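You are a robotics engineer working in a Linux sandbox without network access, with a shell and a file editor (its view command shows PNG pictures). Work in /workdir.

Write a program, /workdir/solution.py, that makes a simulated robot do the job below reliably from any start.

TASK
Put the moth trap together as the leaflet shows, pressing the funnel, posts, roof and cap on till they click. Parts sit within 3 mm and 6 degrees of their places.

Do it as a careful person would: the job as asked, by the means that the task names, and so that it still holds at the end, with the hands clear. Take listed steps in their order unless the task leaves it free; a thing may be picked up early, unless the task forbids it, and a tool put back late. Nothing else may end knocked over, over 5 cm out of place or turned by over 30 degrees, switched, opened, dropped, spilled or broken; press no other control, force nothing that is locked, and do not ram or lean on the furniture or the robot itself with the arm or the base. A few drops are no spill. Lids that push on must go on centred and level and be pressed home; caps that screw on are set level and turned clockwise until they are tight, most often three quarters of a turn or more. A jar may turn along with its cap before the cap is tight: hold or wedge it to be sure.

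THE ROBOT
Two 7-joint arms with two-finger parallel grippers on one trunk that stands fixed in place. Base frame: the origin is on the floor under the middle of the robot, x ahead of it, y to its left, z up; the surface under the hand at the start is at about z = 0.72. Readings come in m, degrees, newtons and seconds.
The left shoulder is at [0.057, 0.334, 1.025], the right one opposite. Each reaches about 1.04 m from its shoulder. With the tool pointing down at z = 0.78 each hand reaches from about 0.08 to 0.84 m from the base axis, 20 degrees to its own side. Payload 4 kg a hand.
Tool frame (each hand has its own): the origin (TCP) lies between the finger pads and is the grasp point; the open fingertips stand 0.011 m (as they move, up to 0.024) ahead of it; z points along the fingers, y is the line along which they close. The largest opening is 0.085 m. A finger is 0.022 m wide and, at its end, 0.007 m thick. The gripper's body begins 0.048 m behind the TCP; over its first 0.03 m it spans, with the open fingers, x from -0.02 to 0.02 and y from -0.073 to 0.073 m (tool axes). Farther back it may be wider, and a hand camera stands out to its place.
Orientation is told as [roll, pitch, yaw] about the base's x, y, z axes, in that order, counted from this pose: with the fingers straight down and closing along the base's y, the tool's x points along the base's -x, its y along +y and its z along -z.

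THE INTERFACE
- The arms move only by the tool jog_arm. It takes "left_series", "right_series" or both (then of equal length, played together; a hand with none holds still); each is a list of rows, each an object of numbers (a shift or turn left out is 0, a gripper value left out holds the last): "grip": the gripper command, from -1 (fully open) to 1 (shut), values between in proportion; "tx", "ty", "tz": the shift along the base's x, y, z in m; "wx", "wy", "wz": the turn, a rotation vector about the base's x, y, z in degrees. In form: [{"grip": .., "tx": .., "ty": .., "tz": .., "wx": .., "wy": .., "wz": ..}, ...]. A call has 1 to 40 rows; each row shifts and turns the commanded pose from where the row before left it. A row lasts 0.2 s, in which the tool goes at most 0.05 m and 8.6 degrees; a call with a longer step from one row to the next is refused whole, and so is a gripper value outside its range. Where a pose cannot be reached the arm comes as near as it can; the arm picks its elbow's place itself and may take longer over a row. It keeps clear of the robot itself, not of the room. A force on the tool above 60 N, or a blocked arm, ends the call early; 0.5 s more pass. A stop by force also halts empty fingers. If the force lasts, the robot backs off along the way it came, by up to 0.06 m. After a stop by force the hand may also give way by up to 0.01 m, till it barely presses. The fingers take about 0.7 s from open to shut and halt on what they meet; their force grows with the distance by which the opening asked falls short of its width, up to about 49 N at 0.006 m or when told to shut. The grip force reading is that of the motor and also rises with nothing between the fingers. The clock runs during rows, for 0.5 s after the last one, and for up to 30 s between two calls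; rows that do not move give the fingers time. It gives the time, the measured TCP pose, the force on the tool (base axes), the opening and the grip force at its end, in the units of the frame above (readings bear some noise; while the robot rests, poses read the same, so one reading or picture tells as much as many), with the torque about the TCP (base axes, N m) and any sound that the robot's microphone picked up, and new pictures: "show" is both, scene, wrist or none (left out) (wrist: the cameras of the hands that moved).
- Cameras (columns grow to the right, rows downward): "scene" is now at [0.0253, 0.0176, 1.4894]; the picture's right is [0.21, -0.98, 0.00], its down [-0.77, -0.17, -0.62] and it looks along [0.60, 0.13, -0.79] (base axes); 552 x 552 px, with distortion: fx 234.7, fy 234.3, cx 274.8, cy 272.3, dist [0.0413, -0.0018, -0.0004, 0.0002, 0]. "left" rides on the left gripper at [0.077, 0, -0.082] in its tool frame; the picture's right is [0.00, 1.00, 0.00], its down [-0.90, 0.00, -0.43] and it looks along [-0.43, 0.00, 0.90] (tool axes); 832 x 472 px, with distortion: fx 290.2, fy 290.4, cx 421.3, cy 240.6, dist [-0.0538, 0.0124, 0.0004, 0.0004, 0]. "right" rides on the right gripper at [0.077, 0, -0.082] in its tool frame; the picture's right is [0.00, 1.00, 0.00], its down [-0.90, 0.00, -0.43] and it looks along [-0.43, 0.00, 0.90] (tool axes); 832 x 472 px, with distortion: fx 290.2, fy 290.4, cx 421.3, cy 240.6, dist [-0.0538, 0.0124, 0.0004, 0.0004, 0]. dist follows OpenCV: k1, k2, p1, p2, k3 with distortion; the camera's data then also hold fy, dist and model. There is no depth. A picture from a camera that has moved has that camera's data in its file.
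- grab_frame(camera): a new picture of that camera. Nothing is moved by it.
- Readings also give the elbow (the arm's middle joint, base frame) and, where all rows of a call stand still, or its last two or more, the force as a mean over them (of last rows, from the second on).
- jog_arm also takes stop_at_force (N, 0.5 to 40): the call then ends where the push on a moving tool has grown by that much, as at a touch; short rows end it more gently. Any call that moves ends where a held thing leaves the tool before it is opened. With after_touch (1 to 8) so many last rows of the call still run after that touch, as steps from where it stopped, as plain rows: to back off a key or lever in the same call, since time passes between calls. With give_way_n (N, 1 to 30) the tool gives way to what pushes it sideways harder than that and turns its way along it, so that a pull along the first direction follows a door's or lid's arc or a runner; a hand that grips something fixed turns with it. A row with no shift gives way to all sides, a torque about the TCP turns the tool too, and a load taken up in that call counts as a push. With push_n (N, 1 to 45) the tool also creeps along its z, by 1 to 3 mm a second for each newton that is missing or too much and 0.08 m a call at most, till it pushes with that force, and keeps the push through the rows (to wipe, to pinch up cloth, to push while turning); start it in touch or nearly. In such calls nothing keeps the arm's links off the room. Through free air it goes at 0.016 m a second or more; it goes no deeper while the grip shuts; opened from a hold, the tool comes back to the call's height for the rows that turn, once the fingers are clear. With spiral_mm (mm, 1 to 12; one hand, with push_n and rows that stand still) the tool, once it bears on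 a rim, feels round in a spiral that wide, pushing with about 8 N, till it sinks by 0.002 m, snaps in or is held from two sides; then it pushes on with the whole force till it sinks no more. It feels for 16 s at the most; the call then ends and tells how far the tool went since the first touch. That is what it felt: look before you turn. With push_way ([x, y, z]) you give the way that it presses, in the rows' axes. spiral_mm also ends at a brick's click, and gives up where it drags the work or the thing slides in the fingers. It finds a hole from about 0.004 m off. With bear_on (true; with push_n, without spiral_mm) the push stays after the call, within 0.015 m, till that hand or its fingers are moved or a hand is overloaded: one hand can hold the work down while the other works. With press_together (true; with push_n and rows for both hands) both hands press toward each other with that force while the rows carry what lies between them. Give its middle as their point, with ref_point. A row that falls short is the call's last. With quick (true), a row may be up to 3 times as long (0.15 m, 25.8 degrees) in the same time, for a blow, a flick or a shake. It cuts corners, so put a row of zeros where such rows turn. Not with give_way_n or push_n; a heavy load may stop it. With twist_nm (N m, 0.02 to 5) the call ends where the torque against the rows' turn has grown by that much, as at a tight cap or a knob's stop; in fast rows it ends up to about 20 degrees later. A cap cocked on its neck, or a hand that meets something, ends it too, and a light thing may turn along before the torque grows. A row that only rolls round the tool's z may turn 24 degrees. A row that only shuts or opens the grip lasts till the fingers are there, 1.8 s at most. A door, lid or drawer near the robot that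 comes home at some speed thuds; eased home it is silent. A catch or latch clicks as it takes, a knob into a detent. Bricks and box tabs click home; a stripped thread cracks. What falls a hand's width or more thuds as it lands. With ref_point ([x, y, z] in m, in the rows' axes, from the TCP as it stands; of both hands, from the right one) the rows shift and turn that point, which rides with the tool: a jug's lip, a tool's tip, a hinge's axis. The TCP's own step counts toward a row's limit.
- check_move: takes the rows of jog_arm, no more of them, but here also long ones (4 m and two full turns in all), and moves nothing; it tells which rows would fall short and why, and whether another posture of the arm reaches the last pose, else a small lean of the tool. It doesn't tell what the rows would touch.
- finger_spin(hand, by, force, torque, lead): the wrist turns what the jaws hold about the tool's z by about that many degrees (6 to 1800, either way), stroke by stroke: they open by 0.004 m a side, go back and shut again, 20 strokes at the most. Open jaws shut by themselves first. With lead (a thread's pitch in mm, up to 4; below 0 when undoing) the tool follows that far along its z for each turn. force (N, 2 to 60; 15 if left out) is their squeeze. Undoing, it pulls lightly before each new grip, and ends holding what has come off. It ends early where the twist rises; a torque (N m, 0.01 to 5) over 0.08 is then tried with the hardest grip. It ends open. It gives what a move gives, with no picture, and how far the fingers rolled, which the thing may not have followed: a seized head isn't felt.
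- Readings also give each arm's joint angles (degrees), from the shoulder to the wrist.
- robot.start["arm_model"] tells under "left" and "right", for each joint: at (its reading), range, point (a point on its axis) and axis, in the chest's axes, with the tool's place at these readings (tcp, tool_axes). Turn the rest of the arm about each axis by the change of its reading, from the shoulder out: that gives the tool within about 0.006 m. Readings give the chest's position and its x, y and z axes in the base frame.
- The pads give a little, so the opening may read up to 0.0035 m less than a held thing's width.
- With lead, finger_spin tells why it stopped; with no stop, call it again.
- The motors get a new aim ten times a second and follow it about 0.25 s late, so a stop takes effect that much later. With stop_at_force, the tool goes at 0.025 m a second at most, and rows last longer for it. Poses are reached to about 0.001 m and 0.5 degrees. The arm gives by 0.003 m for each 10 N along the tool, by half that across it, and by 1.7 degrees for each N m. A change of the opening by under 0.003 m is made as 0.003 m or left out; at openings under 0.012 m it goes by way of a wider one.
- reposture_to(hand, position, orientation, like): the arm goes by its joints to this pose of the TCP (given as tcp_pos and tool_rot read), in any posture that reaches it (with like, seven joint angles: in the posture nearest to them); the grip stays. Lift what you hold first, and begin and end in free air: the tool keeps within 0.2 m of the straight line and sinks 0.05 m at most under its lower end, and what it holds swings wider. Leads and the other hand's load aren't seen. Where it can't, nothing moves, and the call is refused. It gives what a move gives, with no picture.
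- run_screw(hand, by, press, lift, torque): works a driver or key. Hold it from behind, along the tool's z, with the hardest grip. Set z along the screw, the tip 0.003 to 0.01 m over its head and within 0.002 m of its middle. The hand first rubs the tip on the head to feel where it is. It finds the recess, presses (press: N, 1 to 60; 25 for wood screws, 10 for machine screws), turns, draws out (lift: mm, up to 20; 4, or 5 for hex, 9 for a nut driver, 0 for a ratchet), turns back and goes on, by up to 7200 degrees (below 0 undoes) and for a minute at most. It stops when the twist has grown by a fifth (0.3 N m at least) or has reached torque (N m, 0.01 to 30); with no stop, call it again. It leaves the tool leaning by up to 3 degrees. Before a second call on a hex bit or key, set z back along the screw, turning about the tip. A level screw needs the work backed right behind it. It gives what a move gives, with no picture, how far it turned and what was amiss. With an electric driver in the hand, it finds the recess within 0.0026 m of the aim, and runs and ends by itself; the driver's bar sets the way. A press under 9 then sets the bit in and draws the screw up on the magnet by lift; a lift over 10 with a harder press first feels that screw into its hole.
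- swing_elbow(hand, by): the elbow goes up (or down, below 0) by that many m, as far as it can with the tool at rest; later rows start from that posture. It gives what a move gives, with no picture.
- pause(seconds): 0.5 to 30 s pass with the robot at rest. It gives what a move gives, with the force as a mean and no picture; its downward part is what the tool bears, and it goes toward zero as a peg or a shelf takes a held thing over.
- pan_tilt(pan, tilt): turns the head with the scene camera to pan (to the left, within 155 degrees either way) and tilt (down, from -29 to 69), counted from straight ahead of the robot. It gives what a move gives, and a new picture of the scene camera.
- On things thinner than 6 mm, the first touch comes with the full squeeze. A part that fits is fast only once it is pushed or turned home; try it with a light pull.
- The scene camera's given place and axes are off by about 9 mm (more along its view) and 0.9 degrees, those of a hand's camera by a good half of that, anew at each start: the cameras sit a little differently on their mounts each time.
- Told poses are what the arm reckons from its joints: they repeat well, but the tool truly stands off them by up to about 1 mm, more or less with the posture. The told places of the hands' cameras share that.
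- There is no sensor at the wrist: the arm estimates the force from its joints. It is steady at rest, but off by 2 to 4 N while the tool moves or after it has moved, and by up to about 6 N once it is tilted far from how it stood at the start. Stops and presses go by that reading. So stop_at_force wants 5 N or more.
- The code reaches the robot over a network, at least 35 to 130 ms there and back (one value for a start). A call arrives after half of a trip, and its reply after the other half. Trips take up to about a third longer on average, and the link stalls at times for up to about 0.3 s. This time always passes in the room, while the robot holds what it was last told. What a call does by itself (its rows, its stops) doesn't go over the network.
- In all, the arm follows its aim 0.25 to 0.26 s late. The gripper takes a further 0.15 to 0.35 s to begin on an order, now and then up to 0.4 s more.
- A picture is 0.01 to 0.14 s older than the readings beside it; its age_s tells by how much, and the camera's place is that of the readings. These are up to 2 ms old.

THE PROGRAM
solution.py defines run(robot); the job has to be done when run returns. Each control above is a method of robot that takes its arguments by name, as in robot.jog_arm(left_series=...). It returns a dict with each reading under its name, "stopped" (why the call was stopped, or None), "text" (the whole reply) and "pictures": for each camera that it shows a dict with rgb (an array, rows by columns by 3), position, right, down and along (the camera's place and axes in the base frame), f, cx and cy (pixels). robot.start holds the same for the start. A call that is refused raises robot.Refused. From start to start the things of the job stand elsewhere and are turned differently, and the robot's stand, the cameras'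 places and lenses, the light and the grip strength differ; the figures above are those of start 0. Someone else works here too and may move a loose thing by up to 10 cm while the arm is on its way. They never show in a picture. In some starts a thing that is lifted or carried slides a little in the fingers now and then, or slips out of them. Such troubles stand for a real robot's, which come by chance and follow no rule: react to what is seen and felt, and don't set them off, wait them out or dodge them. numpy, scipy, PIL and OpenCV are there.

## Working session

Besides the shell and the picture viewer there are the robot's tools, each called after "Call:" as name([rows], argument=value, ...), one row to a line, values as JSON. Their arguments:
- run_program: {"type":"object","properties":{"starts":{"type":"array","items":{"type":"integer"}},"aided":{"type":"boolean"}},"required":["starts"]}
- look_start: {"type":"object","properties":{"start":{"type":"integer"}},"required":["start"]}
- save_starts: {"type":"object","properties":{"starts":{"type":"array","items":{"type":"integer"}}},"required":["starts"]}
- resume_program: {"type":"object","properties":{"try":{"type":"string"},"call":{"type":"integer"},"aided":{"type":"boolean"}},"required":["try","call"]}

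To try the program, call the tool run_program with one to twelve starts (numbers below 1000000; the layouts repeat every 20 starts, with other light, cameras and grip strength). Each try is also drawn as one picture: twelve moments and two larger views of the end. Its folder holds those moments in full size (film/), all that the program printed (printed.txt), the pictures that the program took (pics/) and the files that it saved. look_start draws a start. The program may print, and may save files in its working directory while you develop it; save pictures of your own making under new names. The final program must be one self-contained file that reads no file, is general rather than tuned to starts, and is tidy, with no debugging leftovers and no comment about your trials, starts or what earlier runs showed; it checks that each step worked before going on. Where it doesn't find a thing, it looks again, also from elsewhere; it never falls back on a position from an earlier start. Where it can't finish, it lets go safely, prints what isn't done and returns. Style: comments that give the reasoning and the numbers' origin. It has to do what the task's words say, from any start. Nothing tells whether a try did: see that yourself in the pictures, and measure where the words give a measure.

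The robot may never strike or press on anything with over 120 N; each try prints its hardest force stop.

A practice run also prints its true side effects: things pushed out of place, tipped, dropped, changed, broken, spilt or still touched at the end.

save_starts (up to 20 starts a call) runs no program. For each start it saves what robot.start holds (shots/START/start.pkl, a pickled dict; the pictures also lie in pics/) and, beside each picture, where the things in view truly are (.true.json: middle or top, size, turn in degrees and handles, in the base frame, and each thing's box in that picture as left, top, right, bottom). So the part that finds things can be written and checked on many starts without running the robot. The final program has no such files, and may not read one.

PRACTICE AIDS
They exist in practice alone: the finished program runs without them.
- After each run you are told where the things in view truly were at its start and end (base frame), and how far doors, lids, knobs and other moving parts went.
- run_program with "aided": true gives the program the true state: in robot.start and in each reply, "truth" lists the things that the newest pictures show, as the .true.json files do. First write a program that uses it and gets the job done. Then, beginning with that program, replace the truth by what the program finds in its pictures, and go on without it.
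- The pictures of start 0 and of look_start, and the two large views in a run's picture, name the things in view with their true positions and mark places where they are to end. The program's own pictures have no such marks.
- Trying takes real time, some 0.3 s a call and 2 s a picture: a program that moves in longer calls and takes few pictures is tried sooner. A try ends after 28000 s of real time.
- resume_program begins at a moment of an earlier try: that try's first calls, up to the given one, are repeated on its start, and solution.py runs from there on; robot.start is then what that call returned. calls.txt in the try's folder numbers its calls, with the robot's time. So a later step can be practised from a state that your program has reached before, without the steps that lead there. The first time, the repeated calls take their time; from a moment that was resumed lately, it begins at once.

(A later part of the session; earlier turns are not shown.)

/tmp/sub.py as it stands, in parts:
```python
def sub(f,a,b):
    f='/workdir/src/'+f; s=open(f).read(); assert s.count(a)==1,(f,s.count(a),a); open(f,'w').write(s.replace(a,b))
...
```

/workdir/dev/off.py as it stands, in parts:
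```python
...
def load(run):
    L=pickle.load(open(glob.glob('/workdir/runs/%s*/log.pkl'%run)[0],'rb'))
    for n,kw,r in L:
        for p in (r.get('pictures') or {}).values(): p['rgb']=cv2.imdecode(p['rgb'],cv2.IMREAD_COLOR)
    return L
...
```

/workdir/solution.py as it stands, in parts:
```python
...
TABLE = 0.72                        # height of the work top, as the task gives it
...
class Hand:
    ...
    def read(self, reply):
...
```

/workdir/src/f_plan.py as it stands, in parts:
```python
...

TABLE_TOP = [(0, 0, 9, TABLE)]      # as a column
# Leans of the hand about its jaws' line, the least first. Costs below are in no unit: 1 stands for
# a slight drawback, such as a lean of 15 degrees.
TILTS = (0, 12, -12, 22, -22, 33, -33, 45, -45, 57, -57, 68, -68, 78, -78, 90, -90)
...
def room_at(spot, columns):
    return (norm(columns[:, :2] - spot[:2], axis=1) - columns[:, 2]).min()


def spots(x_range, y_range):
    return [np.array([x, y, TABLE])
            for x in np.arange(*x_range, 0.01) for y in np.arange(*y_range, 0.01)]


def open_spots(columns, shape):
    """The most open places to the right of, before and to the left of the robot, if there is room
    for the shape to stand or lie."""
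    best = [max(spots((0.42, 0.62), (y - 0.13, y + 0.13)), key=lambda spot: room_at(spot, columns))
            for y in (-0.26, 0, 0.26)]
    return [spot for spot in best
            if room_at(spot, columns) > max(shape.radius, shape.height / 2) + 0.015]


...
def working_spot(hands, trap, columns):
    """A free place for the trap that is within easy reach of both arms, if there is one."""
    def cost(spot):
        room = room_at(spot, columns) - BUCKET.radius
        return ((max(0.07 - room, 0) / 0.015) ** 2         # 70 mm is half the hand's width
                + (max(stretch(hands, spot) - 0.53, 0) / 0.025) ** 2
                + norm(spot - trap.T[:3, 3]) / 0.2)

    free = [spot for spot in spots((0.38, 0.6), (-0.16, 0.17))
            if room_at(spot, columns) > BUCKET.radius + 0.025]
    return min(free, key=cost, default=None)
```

```bash
cd /workdir && cat src/g_job.py
```

```text
# --------------------------------------------------------------------------------- the job

# x, y, z and yaw of the left hand for looking over the table; the right hand mirrors them. The
# quarter turn between them tells the camera's offset on the hand from the places of the parts.
VIEWPOINTS = np.array([(0.42, 0.22, 1.08, 10), (0.60, 0.20, 1.04, 15),
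                       (0.55, -0.02, 1.04, 90), (0.55, 0.20, 1.04, 100)])
OTHER_VIEWPOINTS = np.array([(0, 0, 0, 0), (-0.03, 0.1, 0, 20), (-0.09, -0.04, 0.02, 35)])
# While one hand holds a part, the other looks only for the trap, which stands near the middle.
TRAP_VIEWPOINTS = np.array([(0.38, 0.12, 1.1, 10), (0.5, 0.03, 1.08, 0), (0.36, -0.08, 1.1, 0)])
# An opening takes a part that is up to about 1 mm off. Where it does not, the part is tapped round
# the aim, in three rounds with a fresh measure each: mm along and across the camera's view.
NUDGES = ([(0, 0), (1.2, 0), (-1.2, 0)], [(0, 0), (0, 1.2), (0, -1.2)],
          [(1.3, 1.3), (-1.3, -1.3), (1.3, -1.3), (-1.3, 1.3)])
ATTEMPTS = 10


class Job:
    def __init__(self, robot):
        self.robot = robot
        self.hands = [Hand(robot, side) for side in ('left', 'right')]
        bucket, *self.todo = parts_in_order()
        self.fitted = [bucket]
        self.built = BUCKET         # the shape of the fitted parts
        self.trap = None            # those as a Thing, with the next part if it sits on them
        self.loose = {}             # for each shape, the Things of it on the table
        self.blocks = np.zeros((0, 4))
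        self.surveys = 0
        self.may_be_upside_down = False

    # What is where

    def things(self, without=None):
        known = [None if self.holds_trap else self.trap, *itertools.chain(*self.loose.values())]
        return [thing for thing in known if thing and thing is not without]

    def columns(self, without=None):
        return np.concatenate([self.blocks] + [thing.columns() for thing in self.things(without)])

    @property
    def holder(self):
        return next((hand for hand in self.hands if hand.held), None)

    @property
    def holds_trap(self):
        return self.holder and self.holder.held.shape is self.built

    @property
    def next_is_on(self):
        return self.trap.shape is not self.built

    def make_way(self, hand):
        for other in self.hands:
            if other is not hand:
                other.go_home(self.columns())

    def travel(self, hand, goal, **options):
        self.make_way(hand)
        hand.travel(goal, self.columns(), **options)

    def survey(self):
        """Look over the table with the empty hands, from other places each time."""
        points = VIEWPOINTS + OTHER_VIEWPOINTS[self.surveys % len(OTHER_VIEWPOINTS)]
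        self.surveys += 1
        views = []
        for hand in self.hands:
            if not hand.held:
                self.make_way(None)
                for k, (x, y, z, yaw) in enumerate(TRAP_VIEWPOINTS if self.holder else points):
                    self.travel(hand, tool_pose((x, y * hand.outward, z), yaw * hand.outward))
                    if k == 0 and not hand.calibrated:
                        hand.set_gap(WIDEST)
                        find_pads(hand.look())
                    elif hand.gap > 0.003:
                        hand.set_gap(0)         # shut fingers hide least
                    views.append(hand.look())
        if not self.hands[0].calibrated:
            calibrate(self.hands, views)
        self.find_trap(views)
        if not self.holder:
            self.find_loose(views)
            self.blocks = orange_columns(views, self.things())

    def find_trap(self, views):
        """The next part may be on it already, if it was let go or fell just over its seat."""
        part = self.todo[0]
        grown = self.built.joined(part.shape, part.seat)
        # The three sockets look alike, so search from the turn that it had last.
        last = turn(z=heading(self.trap.T[:, 0]) if self.trap else 0)
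        found = distinct(find([Thing(self.built, last)], views) + find([Thing(grown, last)], views))
        if not found:
            raise Setback('the bucket is not to be seen')
        trap = self.trap = found[0]
        trap.shape = grown if not self.holder and self.sits(part, views) else self.built
        note('found trap', trap.T[:3, 3] * 1000, heading(trap.T[:, 0]), trap.agreement, 'next is on', self.next_is_on)  # DEV

    def find_loose(self, views):
        earlier, self.loose = self.loose, {}
        missing = self.todo[1:] if self.next_is_on else self.todo
        for part in sorted(missing, key=lambda part: -part.shape.radius):
            if part.shape not in self.loose:
                wanted = sum(other.shape is part.shape for other in missing)
                found = find([part.upright or Thing(part.shape)], views, self.things())
                if part.fallen and (self.surveys > 1 or len(found) < wanted):
                    found = distinct(found + find(part.fallen, views, self.things()))
                sure = [thing for thing in found if thing.agreement > 0.78]
                if self.surveys > 1 and len(sure) < wanted:
                    found = distinct(found + find_propped(part.shape, views, self.things() + sure))
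                self.loose[part.shape] = [
                    right_way_round(thing, views, self.things(), earlier.get(part.shape, []))
                    for thing in found[:wanted]]
                note('found', part.name, *[np.r_[t.middle * 1000, t.T[2, 2], t.agreement, t.merit, t.propped] for t in self.loose[part.shape]])  # DEV

    def follow(self, thing, view, behind=()):
        """Bring a thing's pose up to date from a close view; it must be about where it was."""
        before = thing.middle  # DEV
        thing.T = slid(view, thing, 20, behind)[1].T
        refit(thing, [view], behind)
        note('follow', thing.middle * 1000, (thing.middle - before) * 1000, thing.agreement, thing.edges_seen)  # DEV
        if thing.agreement < 0.45 or thing.edges_seen < 25:
            raise Setback('it is not where it was')
        return view

    # Taking and setting down

    def plans(self, part, things, goals):
        return [plan for thing in things
                for plan in plans(self.hands, part, thing, goals, self.columns(thing))]

    def choose(self, options):
        """The cheapest plan that the arm can really follow."""
        for plan in sorted(options, key=lambda plan: plan.cost)[:30]:
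            self.make_way(plan.hand)
            pick, place = plan.thing.T @ plan.grasp, plan.goal @ plan.grasp
            if plan.hand.can_follow([raised(pick, 0.08), pick, raised(pick, 0.08),
                                     raised(place, plan.part.depth + 0.025), place]):
                note('plan', plan.part.name, plan.hand.side, plan.cost, plan.hand.unwound(pick), plan.hand.unwound(place))  # DEV
                return plan
            note('cannot follow', plan.hand.side, plan.cost, LAST['text'][:150])  # DEV

    def take(self, plan):
        if plan is None:
            raise Setback('no hand can get at it')
        part, thing, hand, grasp = plan.part, plan.thing, plan.hand, plan.grasp
        hand.set_gap(part.width + OPENING)
        lowest = apply(thing.T @ grasp, hand_spheres(part.width)[:12, :3])[:, 2].min()
        clear = thing.columns()[:, 3].max() + 0.01 - lowest
        self.travel(hand, raised(thing.T @ grasp, 0.08))
        far = self.follow(thing, hand.look(), self.things(thing))
        hand.move(raised(thing.T @ grasp, clear))
        near = self.follow(thing, hand.look(), self.things(thing))
        adjust([thing], [far, near], behind=self.things(thing))
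        tool = thing.T @ grasp
        hand.settle(raised(tool, clear), (0, 0, 0))
        hand.feel_down(hand.tool[2, 3] - tool[2, 3])
        if hand.tool[2, 3] > tool[2, 3] + 0.003:
            raise Setback('the fingers met something on their way down')
        hand.set_gap(0)
        note('gripped', hand.gap * 1000, (hand.tool[:3, 3] - tool[:3, 3]) * 1000)  # DEV
        if abs(hand.gap - part.width) > 0.0035:     # the most that the pads give (task)
            hand.set_gap(part.width + OPENING)
            raise Setback('the fingers did not close on it properly')
        # The jaws have centred it and lined it up. Only the arm's miss along them is left, and
        # that is known better than a picture of a small part could tell it.
        miss = inv(hand.tool) @ tool
        miss = shift(*miss[:3, 3] * (1, 0, 1)) @ turn(y=rotation_vector(miss[:3, :3])[1])
        held = miss @ inv(grasp)
        grip = min((apply(held, grip[:3, 3]) for grip in part.grips), key=norm)
        pivot = shift(*grip) @ turn(y=np.degrees(np.arctan2(-held[0, 2], -held[2, 2])))
        hand.held = Thing(part.shape, held, (0.0004, 0.0004, 0.002, 0.5, 0.4, 1.5), pivot)
        hand.least_gap, hand.taken_at = hand.gap - 0.003, hand.tool
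        if thing is not self.trap:
            self.loose[part.shape].remove(thing)
            self.draw_clear(hand, thing)
        return hand

    def overhung(self, thing, margin):
        """Whether a thing is within a margin of the room under the funnel and the roof, which
        overhang the bucket's foot by up to 20 mm."""
        return (thing.middle[2] < TABLE + BUCKET.height
                and clearance(np.eye(4), rim_spheres(thing), self.trap.columns()) < margin)

    def draw_clear(self, hand, thing):
        """A part from under the overhang would lift the trap if it went straight up."""
        if self.overhung(thing, 0.008):
            away = shift(*unit((thing.middle - self.trap.middle) * (1, 1, 0)) * 0.028)
            hand.taken_at = away @ hand.tool
            hand.move(raised(hand.taken_at, 0.022), stride=0.005)

    def set_down(self, hand, tool, **options):
        self.travel(hand, raised(tool, 0.02), **options)
        hand.feel_down(0.025)
        hand.let_go()

    def handle(self):
        """The trap as a part to be carried: by the roof's hub, a free boss or the bucket's wall."""
        top = next(part for part in reversed(self.fitted) if part.shape.radius > 0.05)
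        grips = [shift(*top.seat) @ grip for grip in top.grips]
        if top.shape is FUNNEL:
            grips = [grip for grip in grips if self.built.distance(grip[:3, 3] + UP * 0.02) > 0.005]
        return replace(top, shape=self.built, grips=grips, floor=top.floor + top.seat[2])

    def move_trap(self):
        """Carry the trap to where both arms reach it and nothing is in their way, if that can be
        done; returns whether it could."""
        spot = working_spot(self.hands, self.trap, self.columns(self.trap))
        turns = [heading(self.trap.T[:, 0])] if self.built.keyed else range(0, 360, 20)
        plan = spot is not None and self.choose(self.plans(
            self.handle(), [self.trap], [shift(*spot) @ turn(z=yaw) for yaw in turns]))
        if plan:
            hand = self.take(plan)
            self.set_down(hand, plan.goal @ inv(hand.held.T), floor=TABLE)
            self.trap = Thing(self.built, plan.goal)
            self.follow(self.trap, hand.look())
        return bool(plan)

    def bring_trap_near(self):
        if stretch(self.hands, self.trap.middle) > 0.6:
            self.move_trap()

    def lay_out(self, part, thing):
        """Set a part down in the open, so that a hand can take it from there to its seat. Taken
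        with a lean and set down with the opposite one, it makes a quarter turn."""
        def cost(laid):
            onward = self.plans(part, [laid], self.seats(part))
            return min((plan.cost for plan in onward), default=np.inf)

        goals = []
        for rest in [Thing(part.shape)] * (part.upright is None) + list(part.fallen[:1]):
            ways = [rest.moved(shift(*spot) @ turn(z=yaw)) for yaw in range(0, 360, 30)
                    for spot in open_spots(self.columns(thing), part.shape)]
            goals += [laid.T @ turn(z=roll)
                      for laid in sorted(ways, key=cost)[:8] for roll in range(0, 360, 15)]
        plan = self.choose(self.plans(part, [thing], goals)) or self.choose(
            self.plans(part.held_otherwise(), [thing], goals))
        if plan is None and self.overhung(thing, 0.06) and self.move_trap():
            raise Setback('it was too near the trap, which has now been moved')
        hand = self.take(plan)
        hand.taken_at = plan.goal @ inv(hand.held.T)
        self.put_back()
        self.loose[part.shape].append(Thing(part.shape, plan.goal))

    # Fitting

    def seats(self, part):
        """The poses in which the part may sit. Only the roof's holes tie its turn to the trap's."""
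        turns = range(0, 360, 120 if part.shape is ROOF else 15)
        return [self.trap.T @ shift(*part.seat) @ turn(z=yaw) for yaw in turns]

    def measure(self, hand):
        """Fit the trap and the held part to one picture, so that the camera's errors cancel."""
        view = hand.look()
        held = hand.held.moved(hand.tool)
        before = self.trap.middle  # DEV
        # It may have slid down in the fingers, but its flanks alone fit at any depth.
        lower = searched(held, [view], SLIDE, np.arange(-4, 13) / 1000)
        held.T = max(held.T, lower, key=lambda T: merit_from(T, held, view))
        if held.shape.keyed:
            # Round grips are really many-sided; the jaws turn them until they bear on two flats.
            held.T = searched(held, [view], TURN, range(-12, 13))
        self.trap.T = slid(view, self.trap, 20, [held])[1].T
        refit(self.trap, [view], [held])
        adjust([self.trap, held], [view], (6, 4, 2.5, 2))
        d = inv(hand.held.pivot) @ inv(hand.tool) @ held.T @ inv(hand.held.T) @ hand.held.pivot  # DEV
        note('measure trap', self.trap.T[:3, 3] * 1000, (self.trap.middle - before) * 1000, heading(self.trap.T[:, 0]), self.trap.agreement, self.trap.edges_seen, 'held', d[:3, 3] * 1000, rotation_vector(d[:3, :3]), held.agreement, held.edges_seen)  # DEV
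        if self.trap.agreement < 0.5 or self.trap.edges_seen < 45:
            raise Setback('the trap is not where it was')
        if held.agreement < 0.4:
            hand.held.doubt *= 4
            raise Setback('it has shifted in the fingers')
        return inv(hand.tool) @ held.T

    def side_view(self, hand, hover):
        """A wide part hides the trap under it. Find the pose beside it that shows it best."""
        view, best = hand.look(), (0, hover)
        for yaw in range(0, 360, 30):
            view.tool = shift(*rotation([0, 0, yaw])[:, 0] * 0.13) @ hover
            cost = hand.strain(view.tool) + leaflet_cost(view.tool, hand.spheres(), 0)
            shown = len(Edges(view, self.trap, [hand.held.moved(view.tool)]).pixels)
            best = max(best, (shown / (10 + cost), view.tool), key=lambda entry: entry[0])
        return best[1]

    def skirt_funnel(self, hand, hover):
        """What falls into the funnel is lost in the bucket, so a post goes round the outside."""
        out = (hover[:3, 3] - self.trap.middle) * (1, 1, 0)
        sweep = wrapped(heading(hand.tool[:3, 3] - self.trap.middle) - heading(out))
        for angle in np.sign(sweep) * np.arange(45, abs(sweep), 45)[::-1]:
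            beside = rotation([0, 0, angle]) @ unit(out) * (FUNNEL.radius + 0.025)
            stop = shift(*beside - out) @ hover
            if hand.strain(raised(stop, 0.05)) < np.inf:
                self.travel(hand, stop)

    def insert(self, hand, part, goal):
        seat = inv(self.trap.T) @ goal
        held = hand.held.T

        def aim(height):
            self.trap.level()
            return raised(self.trap.T @ seat, height) @ inv(held)

        wide = part.shape.radius > 0.05
        hover = part.depth + 0.02
        if part.shape is POST:
            self.skirt_funnel(hand, aim(hover))
        for nudges in NUDGES:
            self.travel(hand, self.side_view(hand, aim(hover)) if wide else aim(hover))
            held = self.measure(hand)
            if wide:
                self.travel(hand, aim(hover))
            else:
                # From this close the part's tip merges with the dark opening: fit only the trap.
                hand.move(aim(part.depth + 0.008))
                self.follow(self.trap, hand.look(), [Thing(part.shape, hand.tool @ held)])
            for nudge in nudges:
                aside = shift(*turn(z=yaw_and_lean(hand.tool)[0])[:3, :2] @ nudge / 1000)
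                hand.settle(aside @ aim(part.depth + 0.003), held[:3, 3])
                touched = hand.feel_down(part.depth + 0.016)
                proud = hand.tool[2, 3] - aim(0)[2, 3]
                note('down', proud * 1000, (apply(hand.tool, held[:3, 3]) - apply(aim(0), held[:3, 3])) * 1000, hand.force, nudge)  # DEV
                if touched and proud < min(0.55 * part.depth, 0.006):   # nearer seat than rim
                    return
                hand.move(raised(hand.tool, part.depth + 0.003 - proud), stride=0.01)
        hand.held.doubt *= 4        # it may have turned in the fingers: let the pictures decide
        raise Setback('it did not go into its place')

    def pick_up(self, part):
        """Take the part in a grasp that suits its seat. One that is propped up, or that no such
        grasp can get at, is laid out first."""
        things = self.loose.get(part.shape)
        if not things:
            raise Setback('it is not to be seen')
        plan = self.choose(self.plans(part, [t for t in things if not t.propped], self.seats(part)))
        if plan is None:
            self.lay_out(part, max(things, key=lambda thing: (thing.propped, thing.lies)))
            plan = self.choose(self.plans(part, things[-1:], self.seats(part)))
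        hand = self.take(plan)
        self.may_be_upside_down = plan.thing.lies and part.shape is POST
        return hand, plan.goal

    def put_on(self, part):
        """Take the part, unless it is held already, set it into its seat and let go of it."""
        if hand := self.holder:
            options = placements(hand, part, inv(hand.held.T), self.seats(part), self.columns())
            if not options:
                raise Setback('the hand cannot reach its place')
            goal = options[0][1]
        else:
            hand, goal = self.pick_up(part)
        self.count_clicks_anew()
        self.insert(hand, part, goal)
        if part.shape is FUNNEL:
            # From now on the sockets tell the trap's turn. The funnel is pressed later, at its
            # middle: pressed at the boss by which it is held, it would tip.
            yaw = heading(hand.tool @ hand.held.T[:, 0])
            self.trap.T = shift(*self.trap.T[:3, 3]) @ turn(z=yaw)
        elif part.clicks and not self.clicked and angle_between(hand.tool[:3, 2], -UP) < 25:
            hand.press()        # a hand that leans more would give way sideways
        hand.let_go()
        self.trap.shape = self.built.joined(part.shape, part.seat)
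        return hand

    def go_over(self, part):
        """Hold a hand 20 mm over the part in the trap, its fingers set for pressing on it. Their
        six turns all pass between the funnel's bosses. If it has to lean, it presses near the
        low edge of its tips."""
        gap, height = part.face
        spot = apply(self.trap.T, part.seat) + UP * (height + 0.02)
        tools = [tool_pose(spot, heading(self.trap.T[:, 0]) + yaw) @ turn(y=tilt)
                 @ shift(0.006 * np.sign(tilt), 0, -fingertip(gap))
                 for yaw in range(0, 360, 60) for tilt in TILTS[:7]]
        options = [(effort(hand, tool, 0.03) + norm(hand.tool[:3, 3] - spot) / 0.3, hand, tool)
                   for hand in self.hands for tool in tools]
        for _, hand, tool in sorted(options, key=lambda option: option[0])[:20]:
            self.make_way(hand)
            if hand.can_follow([raised(tool, 0.03), raised(tool, -0.03)]):
                self.travel(hand, raised(tool, 0.02))
                hand.set_gap(gap)
                self.follow(self.trap, hand.look())
                hand.move(shift(*apply(self.trap.T, part.seat)[:2] - spot[:2], 0) @ tool)
                return hand
        raise Setback('no hand can get over it')

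    def sits(self, part, views):
        """Whether the part shows within the task's 3 mm and 6 degrees of its place."""
        seat, under = self.trap.T @ shift(*part.seat), [Thing(self.built, self.trap.T)]
        placed = Thing(part.shape, seat, (0.002, 0.002, 0.002, 3, 3, 3))
        if len(views) > 1:      # one view cannot tell a part that stands proud
            placed.T = searched(placed, views, SLIDE, np.arange(0, 16, 2) / 1000, under)
        adjust([placed], views, behind=under)
        off = norm(placed.middle - Thing(part.shape, seat).middle)
        note('sits', off * 1000, angle_between(placed.T[:3, 2], UP), placed.agreement, placed.edges_seen, 'clicked', self.clicked)  # DEV
        # Few of a post's edges may show against a dark or green ground, but none of an absent one.
        return placed.agreement > 0.3 and off < 0.003 and angle_between(placed.T[:3, 2], UP) < 6

    def inspect(self, hand, part):
        if not self.sits(part, [self.follow(self.trap, hand.look())]):
            raise Setback('it does not sit in its place')

    def count_clicks_anew(self):
        for hand in self.hands:
            hand.clicks = 0

    @property
    def clicked(self):
        return any(hand.clicks for hand in self.hands)

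    def turn_over(self, part):
        """A post's ends look alike, but only one of them clicks into the funnel."""
        post = Thing(POST, self.trap.T @ shift(*part.seat)).reversed()
        self.trap.shape = self.built
        self.loose.setdefault(POST, []).append(post)
        self.lay_out(part, post)

    def fit_next(self):
        part = self.todo[0]
        hand = self.go_over(part) if self.next_is_on else self.put_on(part)
        self.inspect(hand, part)
        if part.clicks and not self.clicked:
            hand = self.go_over(part)
            top = hand.tool[2, 3]
            hand.feel_down(0.026)
            if top - hand.tool[2, 3] > 0.015:       # pressed while it stands proud, it shoots off
                hand.press()
            hand.move(raised(hand.tool, 0.04))
            self.inspect(hand, part)
            if not self.clicked:
                if self.may_be_upside_down:
                    self.turn_over(part)
                raise Setback('it did not click')
        self.built = self.trap.shape
        self.fitted.append(self.todo.pop(0))
        self.count_clicks_anew()

    # Keeping at it

    def put_back(self):
        if hand := self.holder:
            self.set_down(hand, hand.taken_at)

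    def persist(self, name, step, look_first=False):
        """Try a step, each time after a fresh look. A held part is kept through one setback;
        after the second it goes back, to be taken anew."""
        kept, patience = None, ATTEMPTS
        for hand in self.hands:
            hand.failed_at = []
        while patience > 0:
            try:
                held = self.holder and self.holder.held
                if held and (held is kept or self.holds_trap):
                    self.put_back()
                kept = held
                if look_first:
                    self.survey()
                step()
                return True
            except (Setback, self.robot.Refused) as why:
                print(f'{name}: {why}')
                note('SETBACK', name, why)  # DEV
                # A slip is bad luck rather than a sign that the step cannot be done.
                patience -= 0.4 if isinstance(why, Lost) else 1
                if not isinstance(why, Lost):
                    for hand in self.hands:
                        hand.failed_at.append(hand.tool)
                look_first = True
        return False

    def assemble(self):
        for hand in self.hands:
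            hand.unfold()
        while self.todo:
            # There may be no room nearer by until the funnel has left the table. If the trap cannot
            # be moved even then, the hands may still reach it where it stands.
            ready = len(self.fitted) > 2 or self.persist('bucket', self.bring_trap_near,
                                                         look_first=self.trap is None)
            if not self.persist(self.todo[0].name, self.fit_next, look_first=not ready):
                return

    def withdraw(self):
        for step in (self.put_back, lambda: self.make_way(None)):
            try:
                step()
            except (Setback, self.robot.Refused) as why:
                print(f'Withdrawing: {why}')


def run(robot):
    job = Job(robot)
    try:
        job.assemble()
    finally:
        job.withdraw()
        print('Not fitted: ' + ', '.join(part.name for part in job.todo) if job.todo
              else 'The moth trap is put together.')
```

```bash
cd /workdir && ls shots | head -30 | tr '\n' ' '; python - <<'E'
import json,glob
f=sorted(glob.glob('shots/0/**/*scene*.true.json',recursive=True))
print(f)
d=json.load(open(f[0]))
print(type(d))
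for t in (d if isinstance(d,list) else d.get('things',d)): print(str(t)[:200])
E
cat dev/x2.py; cat dev/x4.py
```

```text
0 1 10 11 12 13 14 15 16 17 18 19 2 3 4 5 6 7 8 9 ['shots/0/pics/000_scene.true.json']
<class 'dict'>
{'name': 'trap bucket', 'centre': [0.66, 0.1, 0.77], 'size': [0.144, 0.144, 0.1], 'yaw': -90.0, 'tilt': 0, 'foot_top_z': [0.72, 0.82], 'box': [270, 237, 307, 278]}
{'name': 'lure cage', 'centre': [0.678, 0.452, 0.756], 'size': [0.035, 0.035, 0.072], 'yaw': -112.0, 'tilt': 0, 'foot_top_z': [0.72, 0.792], 'box': [204, 236, 215, 251]}
{'name': 'trap funnel', 'centre': [0.523, 0.3, 0.754], 'size': [0.152, 0.152, 0.068], 'yaw': -62.0, 'tilt': 0, 'foot_top_z': [0.72, 0.788], 'box': [211, 259, 251, 298]}
{'name': 'trap post', 'centre': [0.522, -0.111, 0.758], 'size': [0.013, 0.013, 0.061], 'yaw': -73.0, 'tilt': 0, 'foot_top_z': [0.727, 0.788], 'box': [333, 292, 339, 301]}
{'name': 'trap post', 'centre': [0.536, -0.159, 0.758], 'size': [0.013, 0.013, 0.061], 'yaw': -73.0, 'tilt': 0, 'foot_top_z': [0.727, 0.788], 'box': [347, 291, 353, 300]}
{'name': 'trap post', 'centre': [0.55, -0.207, 0.758], 'size': [0.013, 0.013, 0.061], 'yaw': -73.0, 'tilt': 0, 'foot_top_z': [0.727, 0.788], 'box': [360, 290, 367, 300]}
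{'name': 'trap roof', 'centre': [0.742, -0.116, 0.733], 'size': [0.163, 0.163, 0.025], 'yaw': 173.0, 'tilt': 0, 'foot_top_z': [0.72, 0.745], 'box': [320, 246, 358, 275]}
{'name': 'cage cap', 'centre': [0.59, 0.568, 0.728], 'size': [0.037, 0.037, 0.016], 'yaw': 16.0, 'tilt': 0, 'foot_top_z': [0.72, 0.736], 'box': [173, 253, 183, 262]}
{'name': 'post rack', 'centre': [0.536, -0.159, 0.73], 'size': [0.15, 0.044, 0.02], 'yaw': -73.0, 'tilt': 0, 'foot_top_z': [0.72, 0.74], 'box': [326, 293, 370, 308]}
{'name': 'cage stand', 'centre': [0.59, 0.48, 0.733], 'size': [0.052, 0.052, 0.026], 'yaw': -90.0, 'tilt': 0, 'foot_top_z': [0.72, 0.746], 'box': [189, 253, 206, 268]}


# ---- development only: drop parts on purpose
import random as _random
DROP={'left':None}
_jog=Hand.jog
def _dropping_jog(self,rows,**options):
    if 'rng' not in DROP:
        DROP['rng']=_random.Random(int(abs(self.mount[0,3]*1e9+self.robot.start['left_tcp_pos'][0]*1e5))+SEED)
        DROP['left']={k:DROP['rng'].uniform(2,22) for k in DROP['rng'].sample(WHICH,COUNT)}
    name={id(BUCKET):'bucket',id(FUNNEL):'funnel',id(POST):JOB[0].todo[0].name,id(ROOF):'roof',id(CAGE):'cage',id(CAP):'cap'}[id(self.held.shape)] if self.held else None
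    if name in DROP['left'] and not options and len(rows)>4 and 'tx' in rows[0]:
        k=int(DROP['left'][name]); DROP['left'][name]-=len(rows)
        if k<len(rows):
            del DROP['left'][name]
            rows=[dict(r) for r in rows[:k+3]]; rows[max(k-1,0)]['grip']=float(1-2*(self.gap+.008)/.085)
            self.held=None; _jog(self,rows); note('DROPPED',name,self.tool[:3,3])
            raise Lost('hook')
    return _jog(self,rows,**options)
Hand.jog=_dropping_jog
JOB=[]; _init=Job.__init__
def _keep_init(self,robot): _init(self,robot); JOB[:]=[self]; DROP.pop('rng',None)
Job.__init__=_keep_init
SEED=2; WHICH=["post 3"]; COUNT=1; ATTEMPTS=6


# ---- development only: resume with the roof on
_init=Job.__init__
def _resumed(self,robot):
    robot.start={**robot.pause(seconds=.5),'pictures':{c:robot.grab_frame(camera=c)['pictures'][c] for c in ('left','right')}}
    _init(self,robot)
    for _ in range(5):
        p=self.todo.pop(0); self.built=self.built.joined(p.shape,p.seat); self.fitted.append(p)
    self.trap=Thing(self.built,shift(.468,-.002,TABLE)@turn(z=-105)); self.surveys=1
    for h,m in zip(self.hands,[[0.6, 2.33, -3.58, -0.16, 0.26, -0.1], [-0.81, -1.69, -1.7, 0.61, -0.53, -0.53]]):
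        h.mount=h.told_mount@pose(rotation(m[3:]),np.array(m[:3])/1000); h.calibrated=True
    self.survey()
Job.__init__=_resumed
```

```bash
cd /workdir && python - <<'E'
import pickle,cv2,numpy as np
ims=[]
for s in (0,3,4,7,11,16):
    st=pickle.load(open(f'shots/{s}/start.pkl','rb')); p=st['pictures']['scene']
    im=cv2.cvtColor(np.array(p['rgb']),cv2.COLOR_RGB2BGR).copy()
    R=np.c_[p['right'],p['down'],p['along']]
    for x,c in ((0.2,(255,0,0)),(0.3,(0,0,255)),(0.42,(0,255,0))):
        P=np.array([[x,y,0.72] for y in np.linspace(-.7,.7,29)]); q=(P-np.array(p['position']))@R
        K=np.array([[p['f'],0,p['cx']],[0,p.get('fy',p['f']),p['cy']],[0,0,1]])
        uv=cv2.projectPoints(q,np.zeros(3),np.zeros(3),K,np.array(p['dist']))[0].reshape(-1,2)
        for u in uv: cv2.circle(im,tuple(int(a) for a in u),1,c,-1)
    ims.append(im[150:552])
cv2.imwrite('/tmp/edge.png',np.vstack([np.hstack(ims[:3]),np.hstack(ims[3:])]))
E
```

```text
(no output)
```

View /tmp/edge.png

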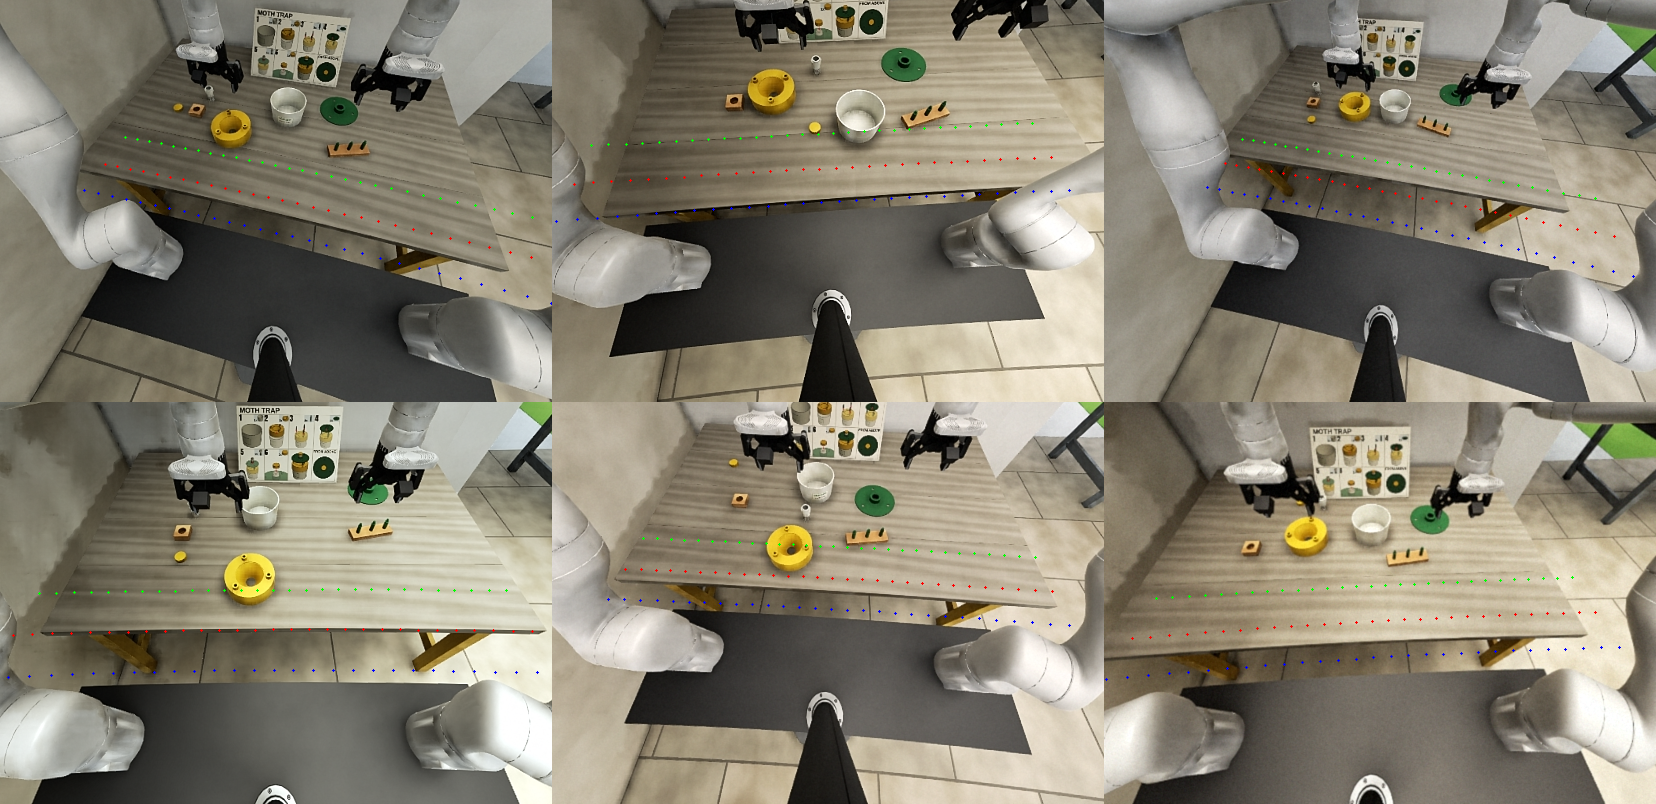

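```bash
cd /workdir && for r in runs/03[789]_* runs/041_*; do f=$r/notes.txt; [ -f $f ] && echo "$(basename $r) $(grep 'measure trap' $f | tail -1 | cut -c1-60)"; done | awk '{print}' | sed 's/measure trap//' | sort -k3 | awk '{printf "%s | ", $0; if (NR%3==0) print ""}' | cut -c1-220; grep -n "0.33\|front edge\|FRONT" src/*.py | head
```

```text
037_start127 279  [ 377.46 -121.71  720.28] [-0.25 -0.36  0.2 | 039_start147 243  [ 379.19 -121.65  720.14] [-0.06  0.13  0.1 | 038_start134 213  [ 396.45 -122.38  719.87] [-0.22  0.01 -0.1 | 
039_start154 238  [ 399.17 -123.8   720.5 ] [-0.13 -0.01  0.5 | 038_start143 233  [ 426.21 -120.14  720.25] [-0.33 -0.08  0.2 | 037_start123 237  [ 426.67 -121.92  720.14] [-0.11 -0.5   0.1 | 
041_start163 226  [ 429.62 -120.49  719.98] [ 0.75 -0.62 -0.0 | 038_start131 256  [377.42  87.73 719.77] [-0.71  0.13 -0.23]  | 039_start151 275  [377.66  89.5  719.9 ] [-1.44  0.14 -0.1 ]  | 
039_start145 253  [377.75 128.77 719.61] [ 0.41  0.17 -0.39]  | 041_start165 283  [380.87 124.53 719.83] [-0.05  0.29 -0.18]  | 037_start125 250  [380.88 127.78 719.83] [ 0.25 -0.11 -0.17]  | 
039_start152 268  [385.27 -84.18 720.19] [ 0.14 -0.05  0.19]  | 037_start132 279  [386.01 -81.88 719.59] [ 0.48  0.45 -0.41]  | 038_start135 248  [389.02 -41.9  720.41] [0.37 0.62 0.41] 4.8 | 
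039_start155 243  [394.44 -32.12 720.45] [1.52 0.39 0.45] 5.1 | 041_start159 246  [397.43  68.48 720.24] [-0.54  0.25  0.24]  | 038_start139 238  [398.43  67.37 720.18] [-0.38 -0.05  0.18]  | 
037_start115 250  [399.53 -50.5  719.88] [ 0.69  0.4  -0.12]  | 038_start141 249  [400.74  -2.94 720.02] [ 0.19 -0.05  0.02]  | 041_start161 333  [402.12  10.34 719.91] [-1.88  1.22 -0.09]  | 
038_start136 254  [418.82  36.78 719.79] [ 0.13 -0.12 -0.21]  | 041_start209 244  [425.88  36.91 720.08] [0.1  0.5  0.08] -94 | 039_start149 251  [428.05  38.45 719.89] [ 0.38  0.93 -0.11]  | 
041_start160 248  [428.55  39.36 719.93] [-0.32  0.13 -0.07]  | 037_start129 252  [429.72  38.49 719.7 ] [ 0.44  0.25 -0.3 ]  | 038_start140 250  [430.46  41.42 720.09] [0.19 0.02 0.09] -44 | 
039_start153 243  [446.47 -20.95 719.66] [ 0.05  0.26 -0.34]  | 038_start133 336  [447.64 -25.87 719.79] [-0.24 -0.68 -0.21]  | 041_start157 291  [447.83 -19.08 719.77] [ 0.04 -0.26 -0.23]  | 
038_start137 247  [452.54 -18.51 720.3 ] [0.56 0.78 0.3 ] -98 | 038_start142 230  [454.4   28.   720.01] [-0.02 -0.6   0.  ]  | 037_start122 227  [455.02  27.35 720.29] [-0.48 -0.83  0.28]  | 
041_start162 260  [455.65  28.15 719.79] [ 0.   -0.48 -0.21]  | 037_start128 303  [457.57  -8.96 720.28] [-0.14 -0.34  0.28]  | 039_start148 249  [458.19 -10.23 720.22] [-0.23  0.12  0.21]  | 
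037_start130 261  [459.31  -6.42 720.02] [-0.36  0.81  0.02]  | 039_start150 254  [459.4   -9.52 720.06] [-0.18  1.22  0.06]  | 038_start138 246  [465.96  -1.71 719.85] [ 0.11  0.22 -0.15]  | 
037_start124 262  [466.81  -0.93 720.22] [-0.01 -0.48  0.21]  | 041_start164 469  [467.19  -3.1  719.96] [-0.5  -0.13 -0.04]  | 039_start144 289  [468.47  -2.05 719.82] [-0.51 -0.25 -0.18]  | 
041_start158 252  [470.63  -1.08 719.78] [ 0.5   0.18 -0.22]  | 041_start166 236  [496.87  40.82 719.61] [ 0.02  0.02 -0.4 ]  | 037_start126 272  [497.05  42.09 719.89] [-0.39  0.73 -0.11]  | 
039_start146 316  [498.    42.84 720.1 ] [-0.05  0.39  0.1 ]  | 041_start156 275  [522.5   17.39 720.12] [-0.44  0.28  0.12]  | 037_start131 443  [666.78  79.63 719.84] [ 0.35  0.1  -0.16]  | 
src/e_hand.py:73:        self.shoulder = np.array([0.057, 0.334 * self.outward, 1.025])
```

```bash
cd /workdir && python - <<'E'
import pickle,cv2,numpy as np,json
trap={7:(.378,-.122),14:(.397,-.122),3:(.426,-.12),11:(.377,.088),5:(.378,.128),12:(.386,-.083),15:(.39,-.04),19:(.398,.068),1:(.40,0),16:(.419,.037)}
ims=[]
for s in trap:
    st=pickle.load(open(f'shots/{s}/start.pkl','rb')); p=st['pictures']['scene']
    im=cv2.cvtColor(np.array(p['rgb']),cv2.COLOR_RGB2BGR).copy()
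    R=np.c_[p['right'],p['down'],p['along']]
    K=np.array([[p['f'],0,p['cx']],[0,p.get('fy',p['f']),p['cy']],[0,0,1]])
    X,Y=np.meshgrid(np.arange(.85,.15,-.002),np.arange(.35,-.35,-.002),indexing='ij')
    P=np.c_[X.ravel(),Y.ravel(),np.full(X.size,.72)]
    uv=cv2.projectPoints((P-np.array(p['position']))@R,np.zeros(3),np.zeros(3),K,np.array(p['dist']))[0].reshape(*X.shape,2).astype('f4')
    top=cv2.remap(im,uv[...,0],uv[...,1],cv2.INTER_LINEAR)
    px=lambda x,y:(int((.35-y)/.002),int((.85-x)/.002))
    cv2.circle(top,px(*trap[s]),31,(0,0,255),1); cv2.line(top,px(.33,.35),px(.33,-.35),(255,0,0),1)
    cv2.putText(top,str(s),(5,20),0,.7,(0,255,255),2); ims.append(top)
cv2.imwrite('/tmp/edge2.png',np.vstack([np.hstack(ims[:5]),np.hstack(ims[5:])]))
E
```

```text
(no output)
```

View /tmp/edge2.png

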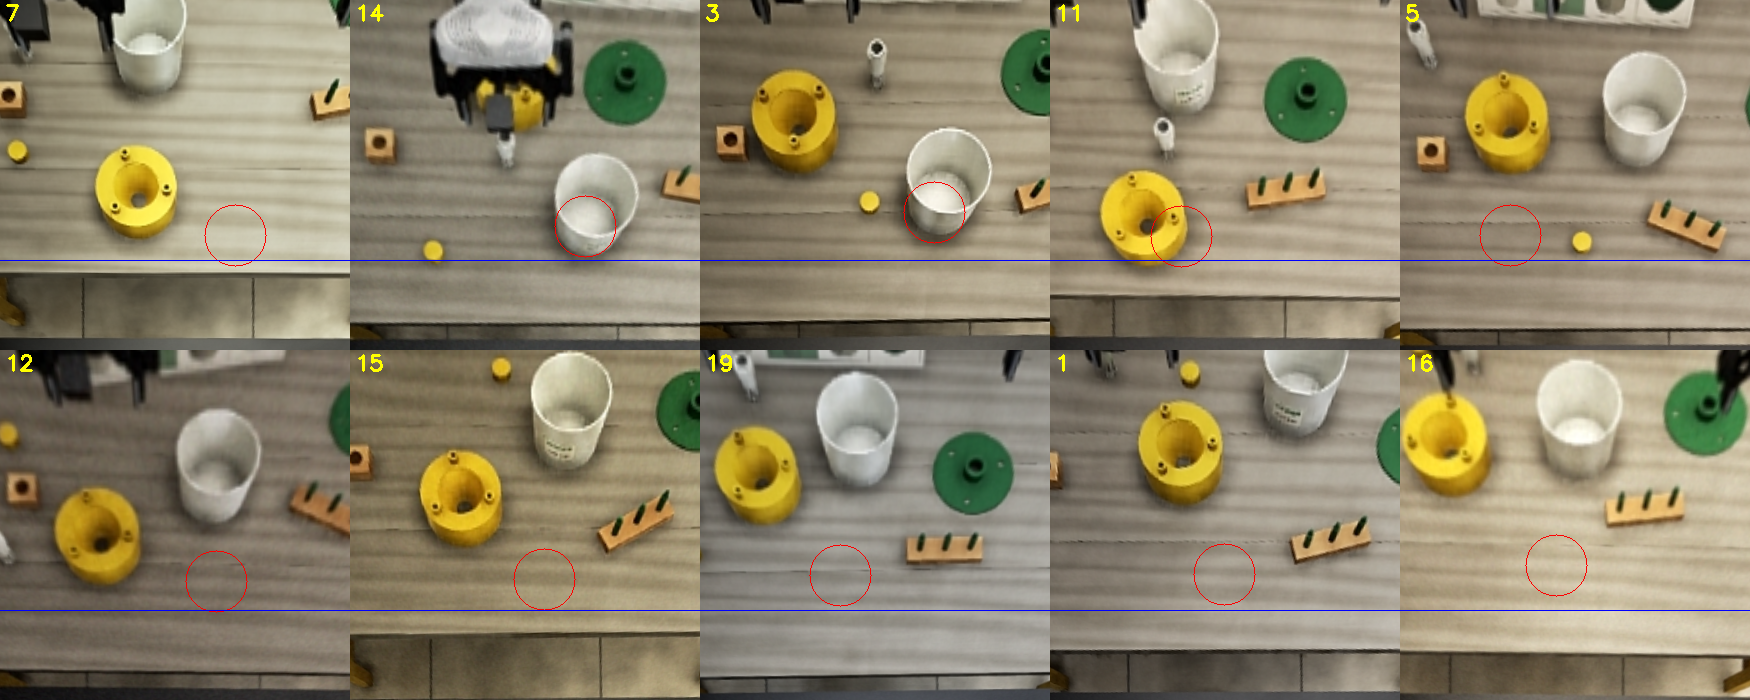

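```bash
cd /workdir && cp solution.py /tmp/final_v2a.py && python - <<'E'
exec(open('dev/sub.py').read())
sub('src/f_plan.py', """TABLE_TOP = [(0, 0, 9, TABLE)]      # as a column
""", """TABLE_TOP = [(0, 0, 9, TABLE)]      # as a column
TABLE_EDGE = 0.33                   # it begins at this x at the latest, by the head camera
""")
sub('src/f_plan.py', """    for the shape to stand or lie.\"\"\"
    best = [max(spots((0.42, 0.62), (y - 0.13, y + 0.13)), key=lambda spot: room_at(spot, columns))
            for y in (-0.26, 0, 0.26)]
    return [spot for spot in best
            if room_at(spot, columns) > max(shape.radius, shape.height / 2) + 0.015]
""", """    for the shape to stand or lie. Round parts roll, so the table's edge bounds the room too.\"\"\"
    def room(spot):
        return min(room_at(spot, columns), spot[0] - TABLE_EDGE)

    best = [max(spots((0.42, 0.62), (y - 0.13, y + 0.13)), key=room) for y in (-0.26, 0, 0.26)]
    return [spot for spot in best if room(spot) > max(shape.radius, shape.height / 2) + 0.015]
""")
sub('src/f_plan.py', """        return ((max(0.07 - room, 0) / 0.015) ** 2         # 70 mm is half the hand's width
""", """        return ((max(0.07 - room, 0) / 0.015) ** 2         # 70 mm is half the hand's width
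                + (max(TABLE_EDGE + 0.1 - spot[0], 0) / 0.025) ** 2
""")
sub('src/f_plan.py', """    free = [spot for spot in spots((0.38, 0.6), (-0.16, 0.17))
""", """    free = [spot for spot in spots((TABLE_EDGE + 0.06, 0.6), (-0.16, 0.17))     # its foot's radius
""")
E
awk 'length>100{print FILENAME": "FNR}' src/f_plan.py; grep -n "def orange_columns" -A16 src/d_find.py; ls dev; cat dev/off.py | head -40
```

```text
197:def orange_columns(views, known):
198-    """The rack and the cage's stand, about 20 mm high: wherever most views see orange."""
199-    cells = np.c_[AREA.reshape(-1, 2), np.full(AREA[..., 0].size, TABLE + 0.02)]
200-    colours = np.array([view.colour_at(view.project(cells)) for view in views])
201-    orange = (colours == ORANGE).sum(0) > np.maximum((colours != HIDDEN).sum(0) / 2, 1)
202-    for thing in known:
203-        orange &= norm(cells[:, :2] - thing.middle[:2], axis=1) > thing.shape.radius + 0.005
204-    return np.c_[cells[orange, :2], np.tile((0.008, TABLE + 0.02), (orange.sum(), 1))]
205-
bench.py
build.sh
cal.py
calls.py
chk.py
dbg.py
drops.py
dstat.py
e2.py
e3.py
e4.py
e5.py
e6.py
e7.py
e8.py
elbow.py
falls.py
fallset.py
falltest.py
g1.py
g2.py
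g3.py
geo.py
held.py
ls.py
m0left.pkl
m0right.pkl
mont.py
mstat.py
n.sh
off.py
replay.py
resurvey.py
rings.py
s1.py
show.py
sub.py
t1.py
t2.py
t3.py
t4.py
t5.py
t6.py
t7.py
tr.py
x1.py
x2.py
x3.py
x4.py
xl.pkl
xlib.py
xr.pkl
zfit.py
zoom.py
"""offline helpers: exec the sources, make Views from logged replies, draw"""
import glob,pickle,json,sys,time
sys.path.insert(0,'/workdir/dev')
for f in sorted(glob.glob('/workdir/src/*.py')): exec(compile(open(f).read(),f,'exec'))
def note(*a): print(' '.join(str(np.round(x,2)) if isinstance(x,(float,np.ndarray,np.floating)) else str(x) for x in a))
from PIL import Image
from show import sheet
np.set_printoptions(precision=4,suppress=True,linewidth=200)
NOMINAL=pose(np.c_[[0,1,0],[-np.cos(.44454),0,-np.sin(.44454)],[-np.sin(.44454),0,np.cos(.44454)]],(.077,0,-.082))
class FakeHand:
    def __init__(s,side): s.side=side; s.mount=s.told_mount=NOMINAL.copy(); s.calibrated=False
    def view(s,r):
        h=s.side
        s.tool=pose(Rotation.from_euler('xyz',r[h+'_tool_rot'],degrees=True).as_matrix()@DOWNWARD,r[h+'_tcp_pos']); s.gap=r[h+'_finger_gap']
        v=View(r['pictures'][h],s); v.rgb=r['pictures'][h]['rgb']; v.truth=r.get('truth'); return v
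NAMES={'trap bucket':BUCKET,'trap funnel':FUNNEL,'trap post':POST,'trap roof':ROOF,'lure cage':CAGE,'cage cap':CAP}
def true_things(truth,name=None):
    return [Thing(NAMES[t['name']],shift(*t['centre'][:2],t['foot_top_z'][0])@turn(z=t['yaw']+90)) for t in truth if t['name'] in NAMES and name in(None,t['name'])]
def draw(v,things,box=None,sc=2,mask=True,gamma=.7):
    E=[Edges(v,t,[o for o in things if o is not t]) for t in things]
    if box is None: box=(0,0,832,472)
    elif box=='auto':
        A=np.concatenate([e.pixels for e in E]); box=np.r_[A.min(0)-15,A.max(0)+15].astype(int)
    rgb=(255*(v.rgb/255)**gamma).astype(np.uint8)
    if mask:
        m=(v.colours==HIDDEN).astype(np.uint8); rgb[(cv2.dilate(m,np.ones((3,3),np.uint8))-m)>0]=(0,120,255)
    im=np.array(Image.fromarray(rgb).crop(tuple(box)).resize((int((box[2]-box[0])*sc),int((box[3]-box[1])*sc)),Image.BICUBIC))
    for e in E:
        for p,m in zip(e.pixels,(e.misfit(2) if 'view' in vars(e) else e.misfit(v,2))):
            q=(p-box[:2]+.5)*sc-.5
            cv2.circle(im,tuple((q*16).astype(int)),int(8*max(sc,1.5)**.7),(255,0,255) if not np.isfinite(m) else (255,0,0) if abs(m)>1 else (0,0,255),-1,cv2.LINE_AA,4)
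    return im
def desc(T): return '%s yaw %.2f tilt %s'%(T[:3,3]*1000,heading(T[:3,0]),swing(UP,T[:3,2])[:2].round(2))
def load(run):
    L=pickle.load(open(glob.glob('/workdir/runs/%s*/log.pkl'%run)[0],'rb'))
    for n,kw,r in L:
        for p in (r.get('pictures') or {}).values(): p['rgb']=cv2.imdecode(p['rgb'],cv2.IMREAD_COLOR)
    return L
def shots(L):
    """(call index, side, reply with readings and the picture)"""Traceback (most recent call last):
  File "<stdin>", line 2, in <module>
  File "<string>", line 2, in sub
FileNotFoundError: [Errno 2] No such file or directory: '/workdir/src/src/f_plan.py'
```

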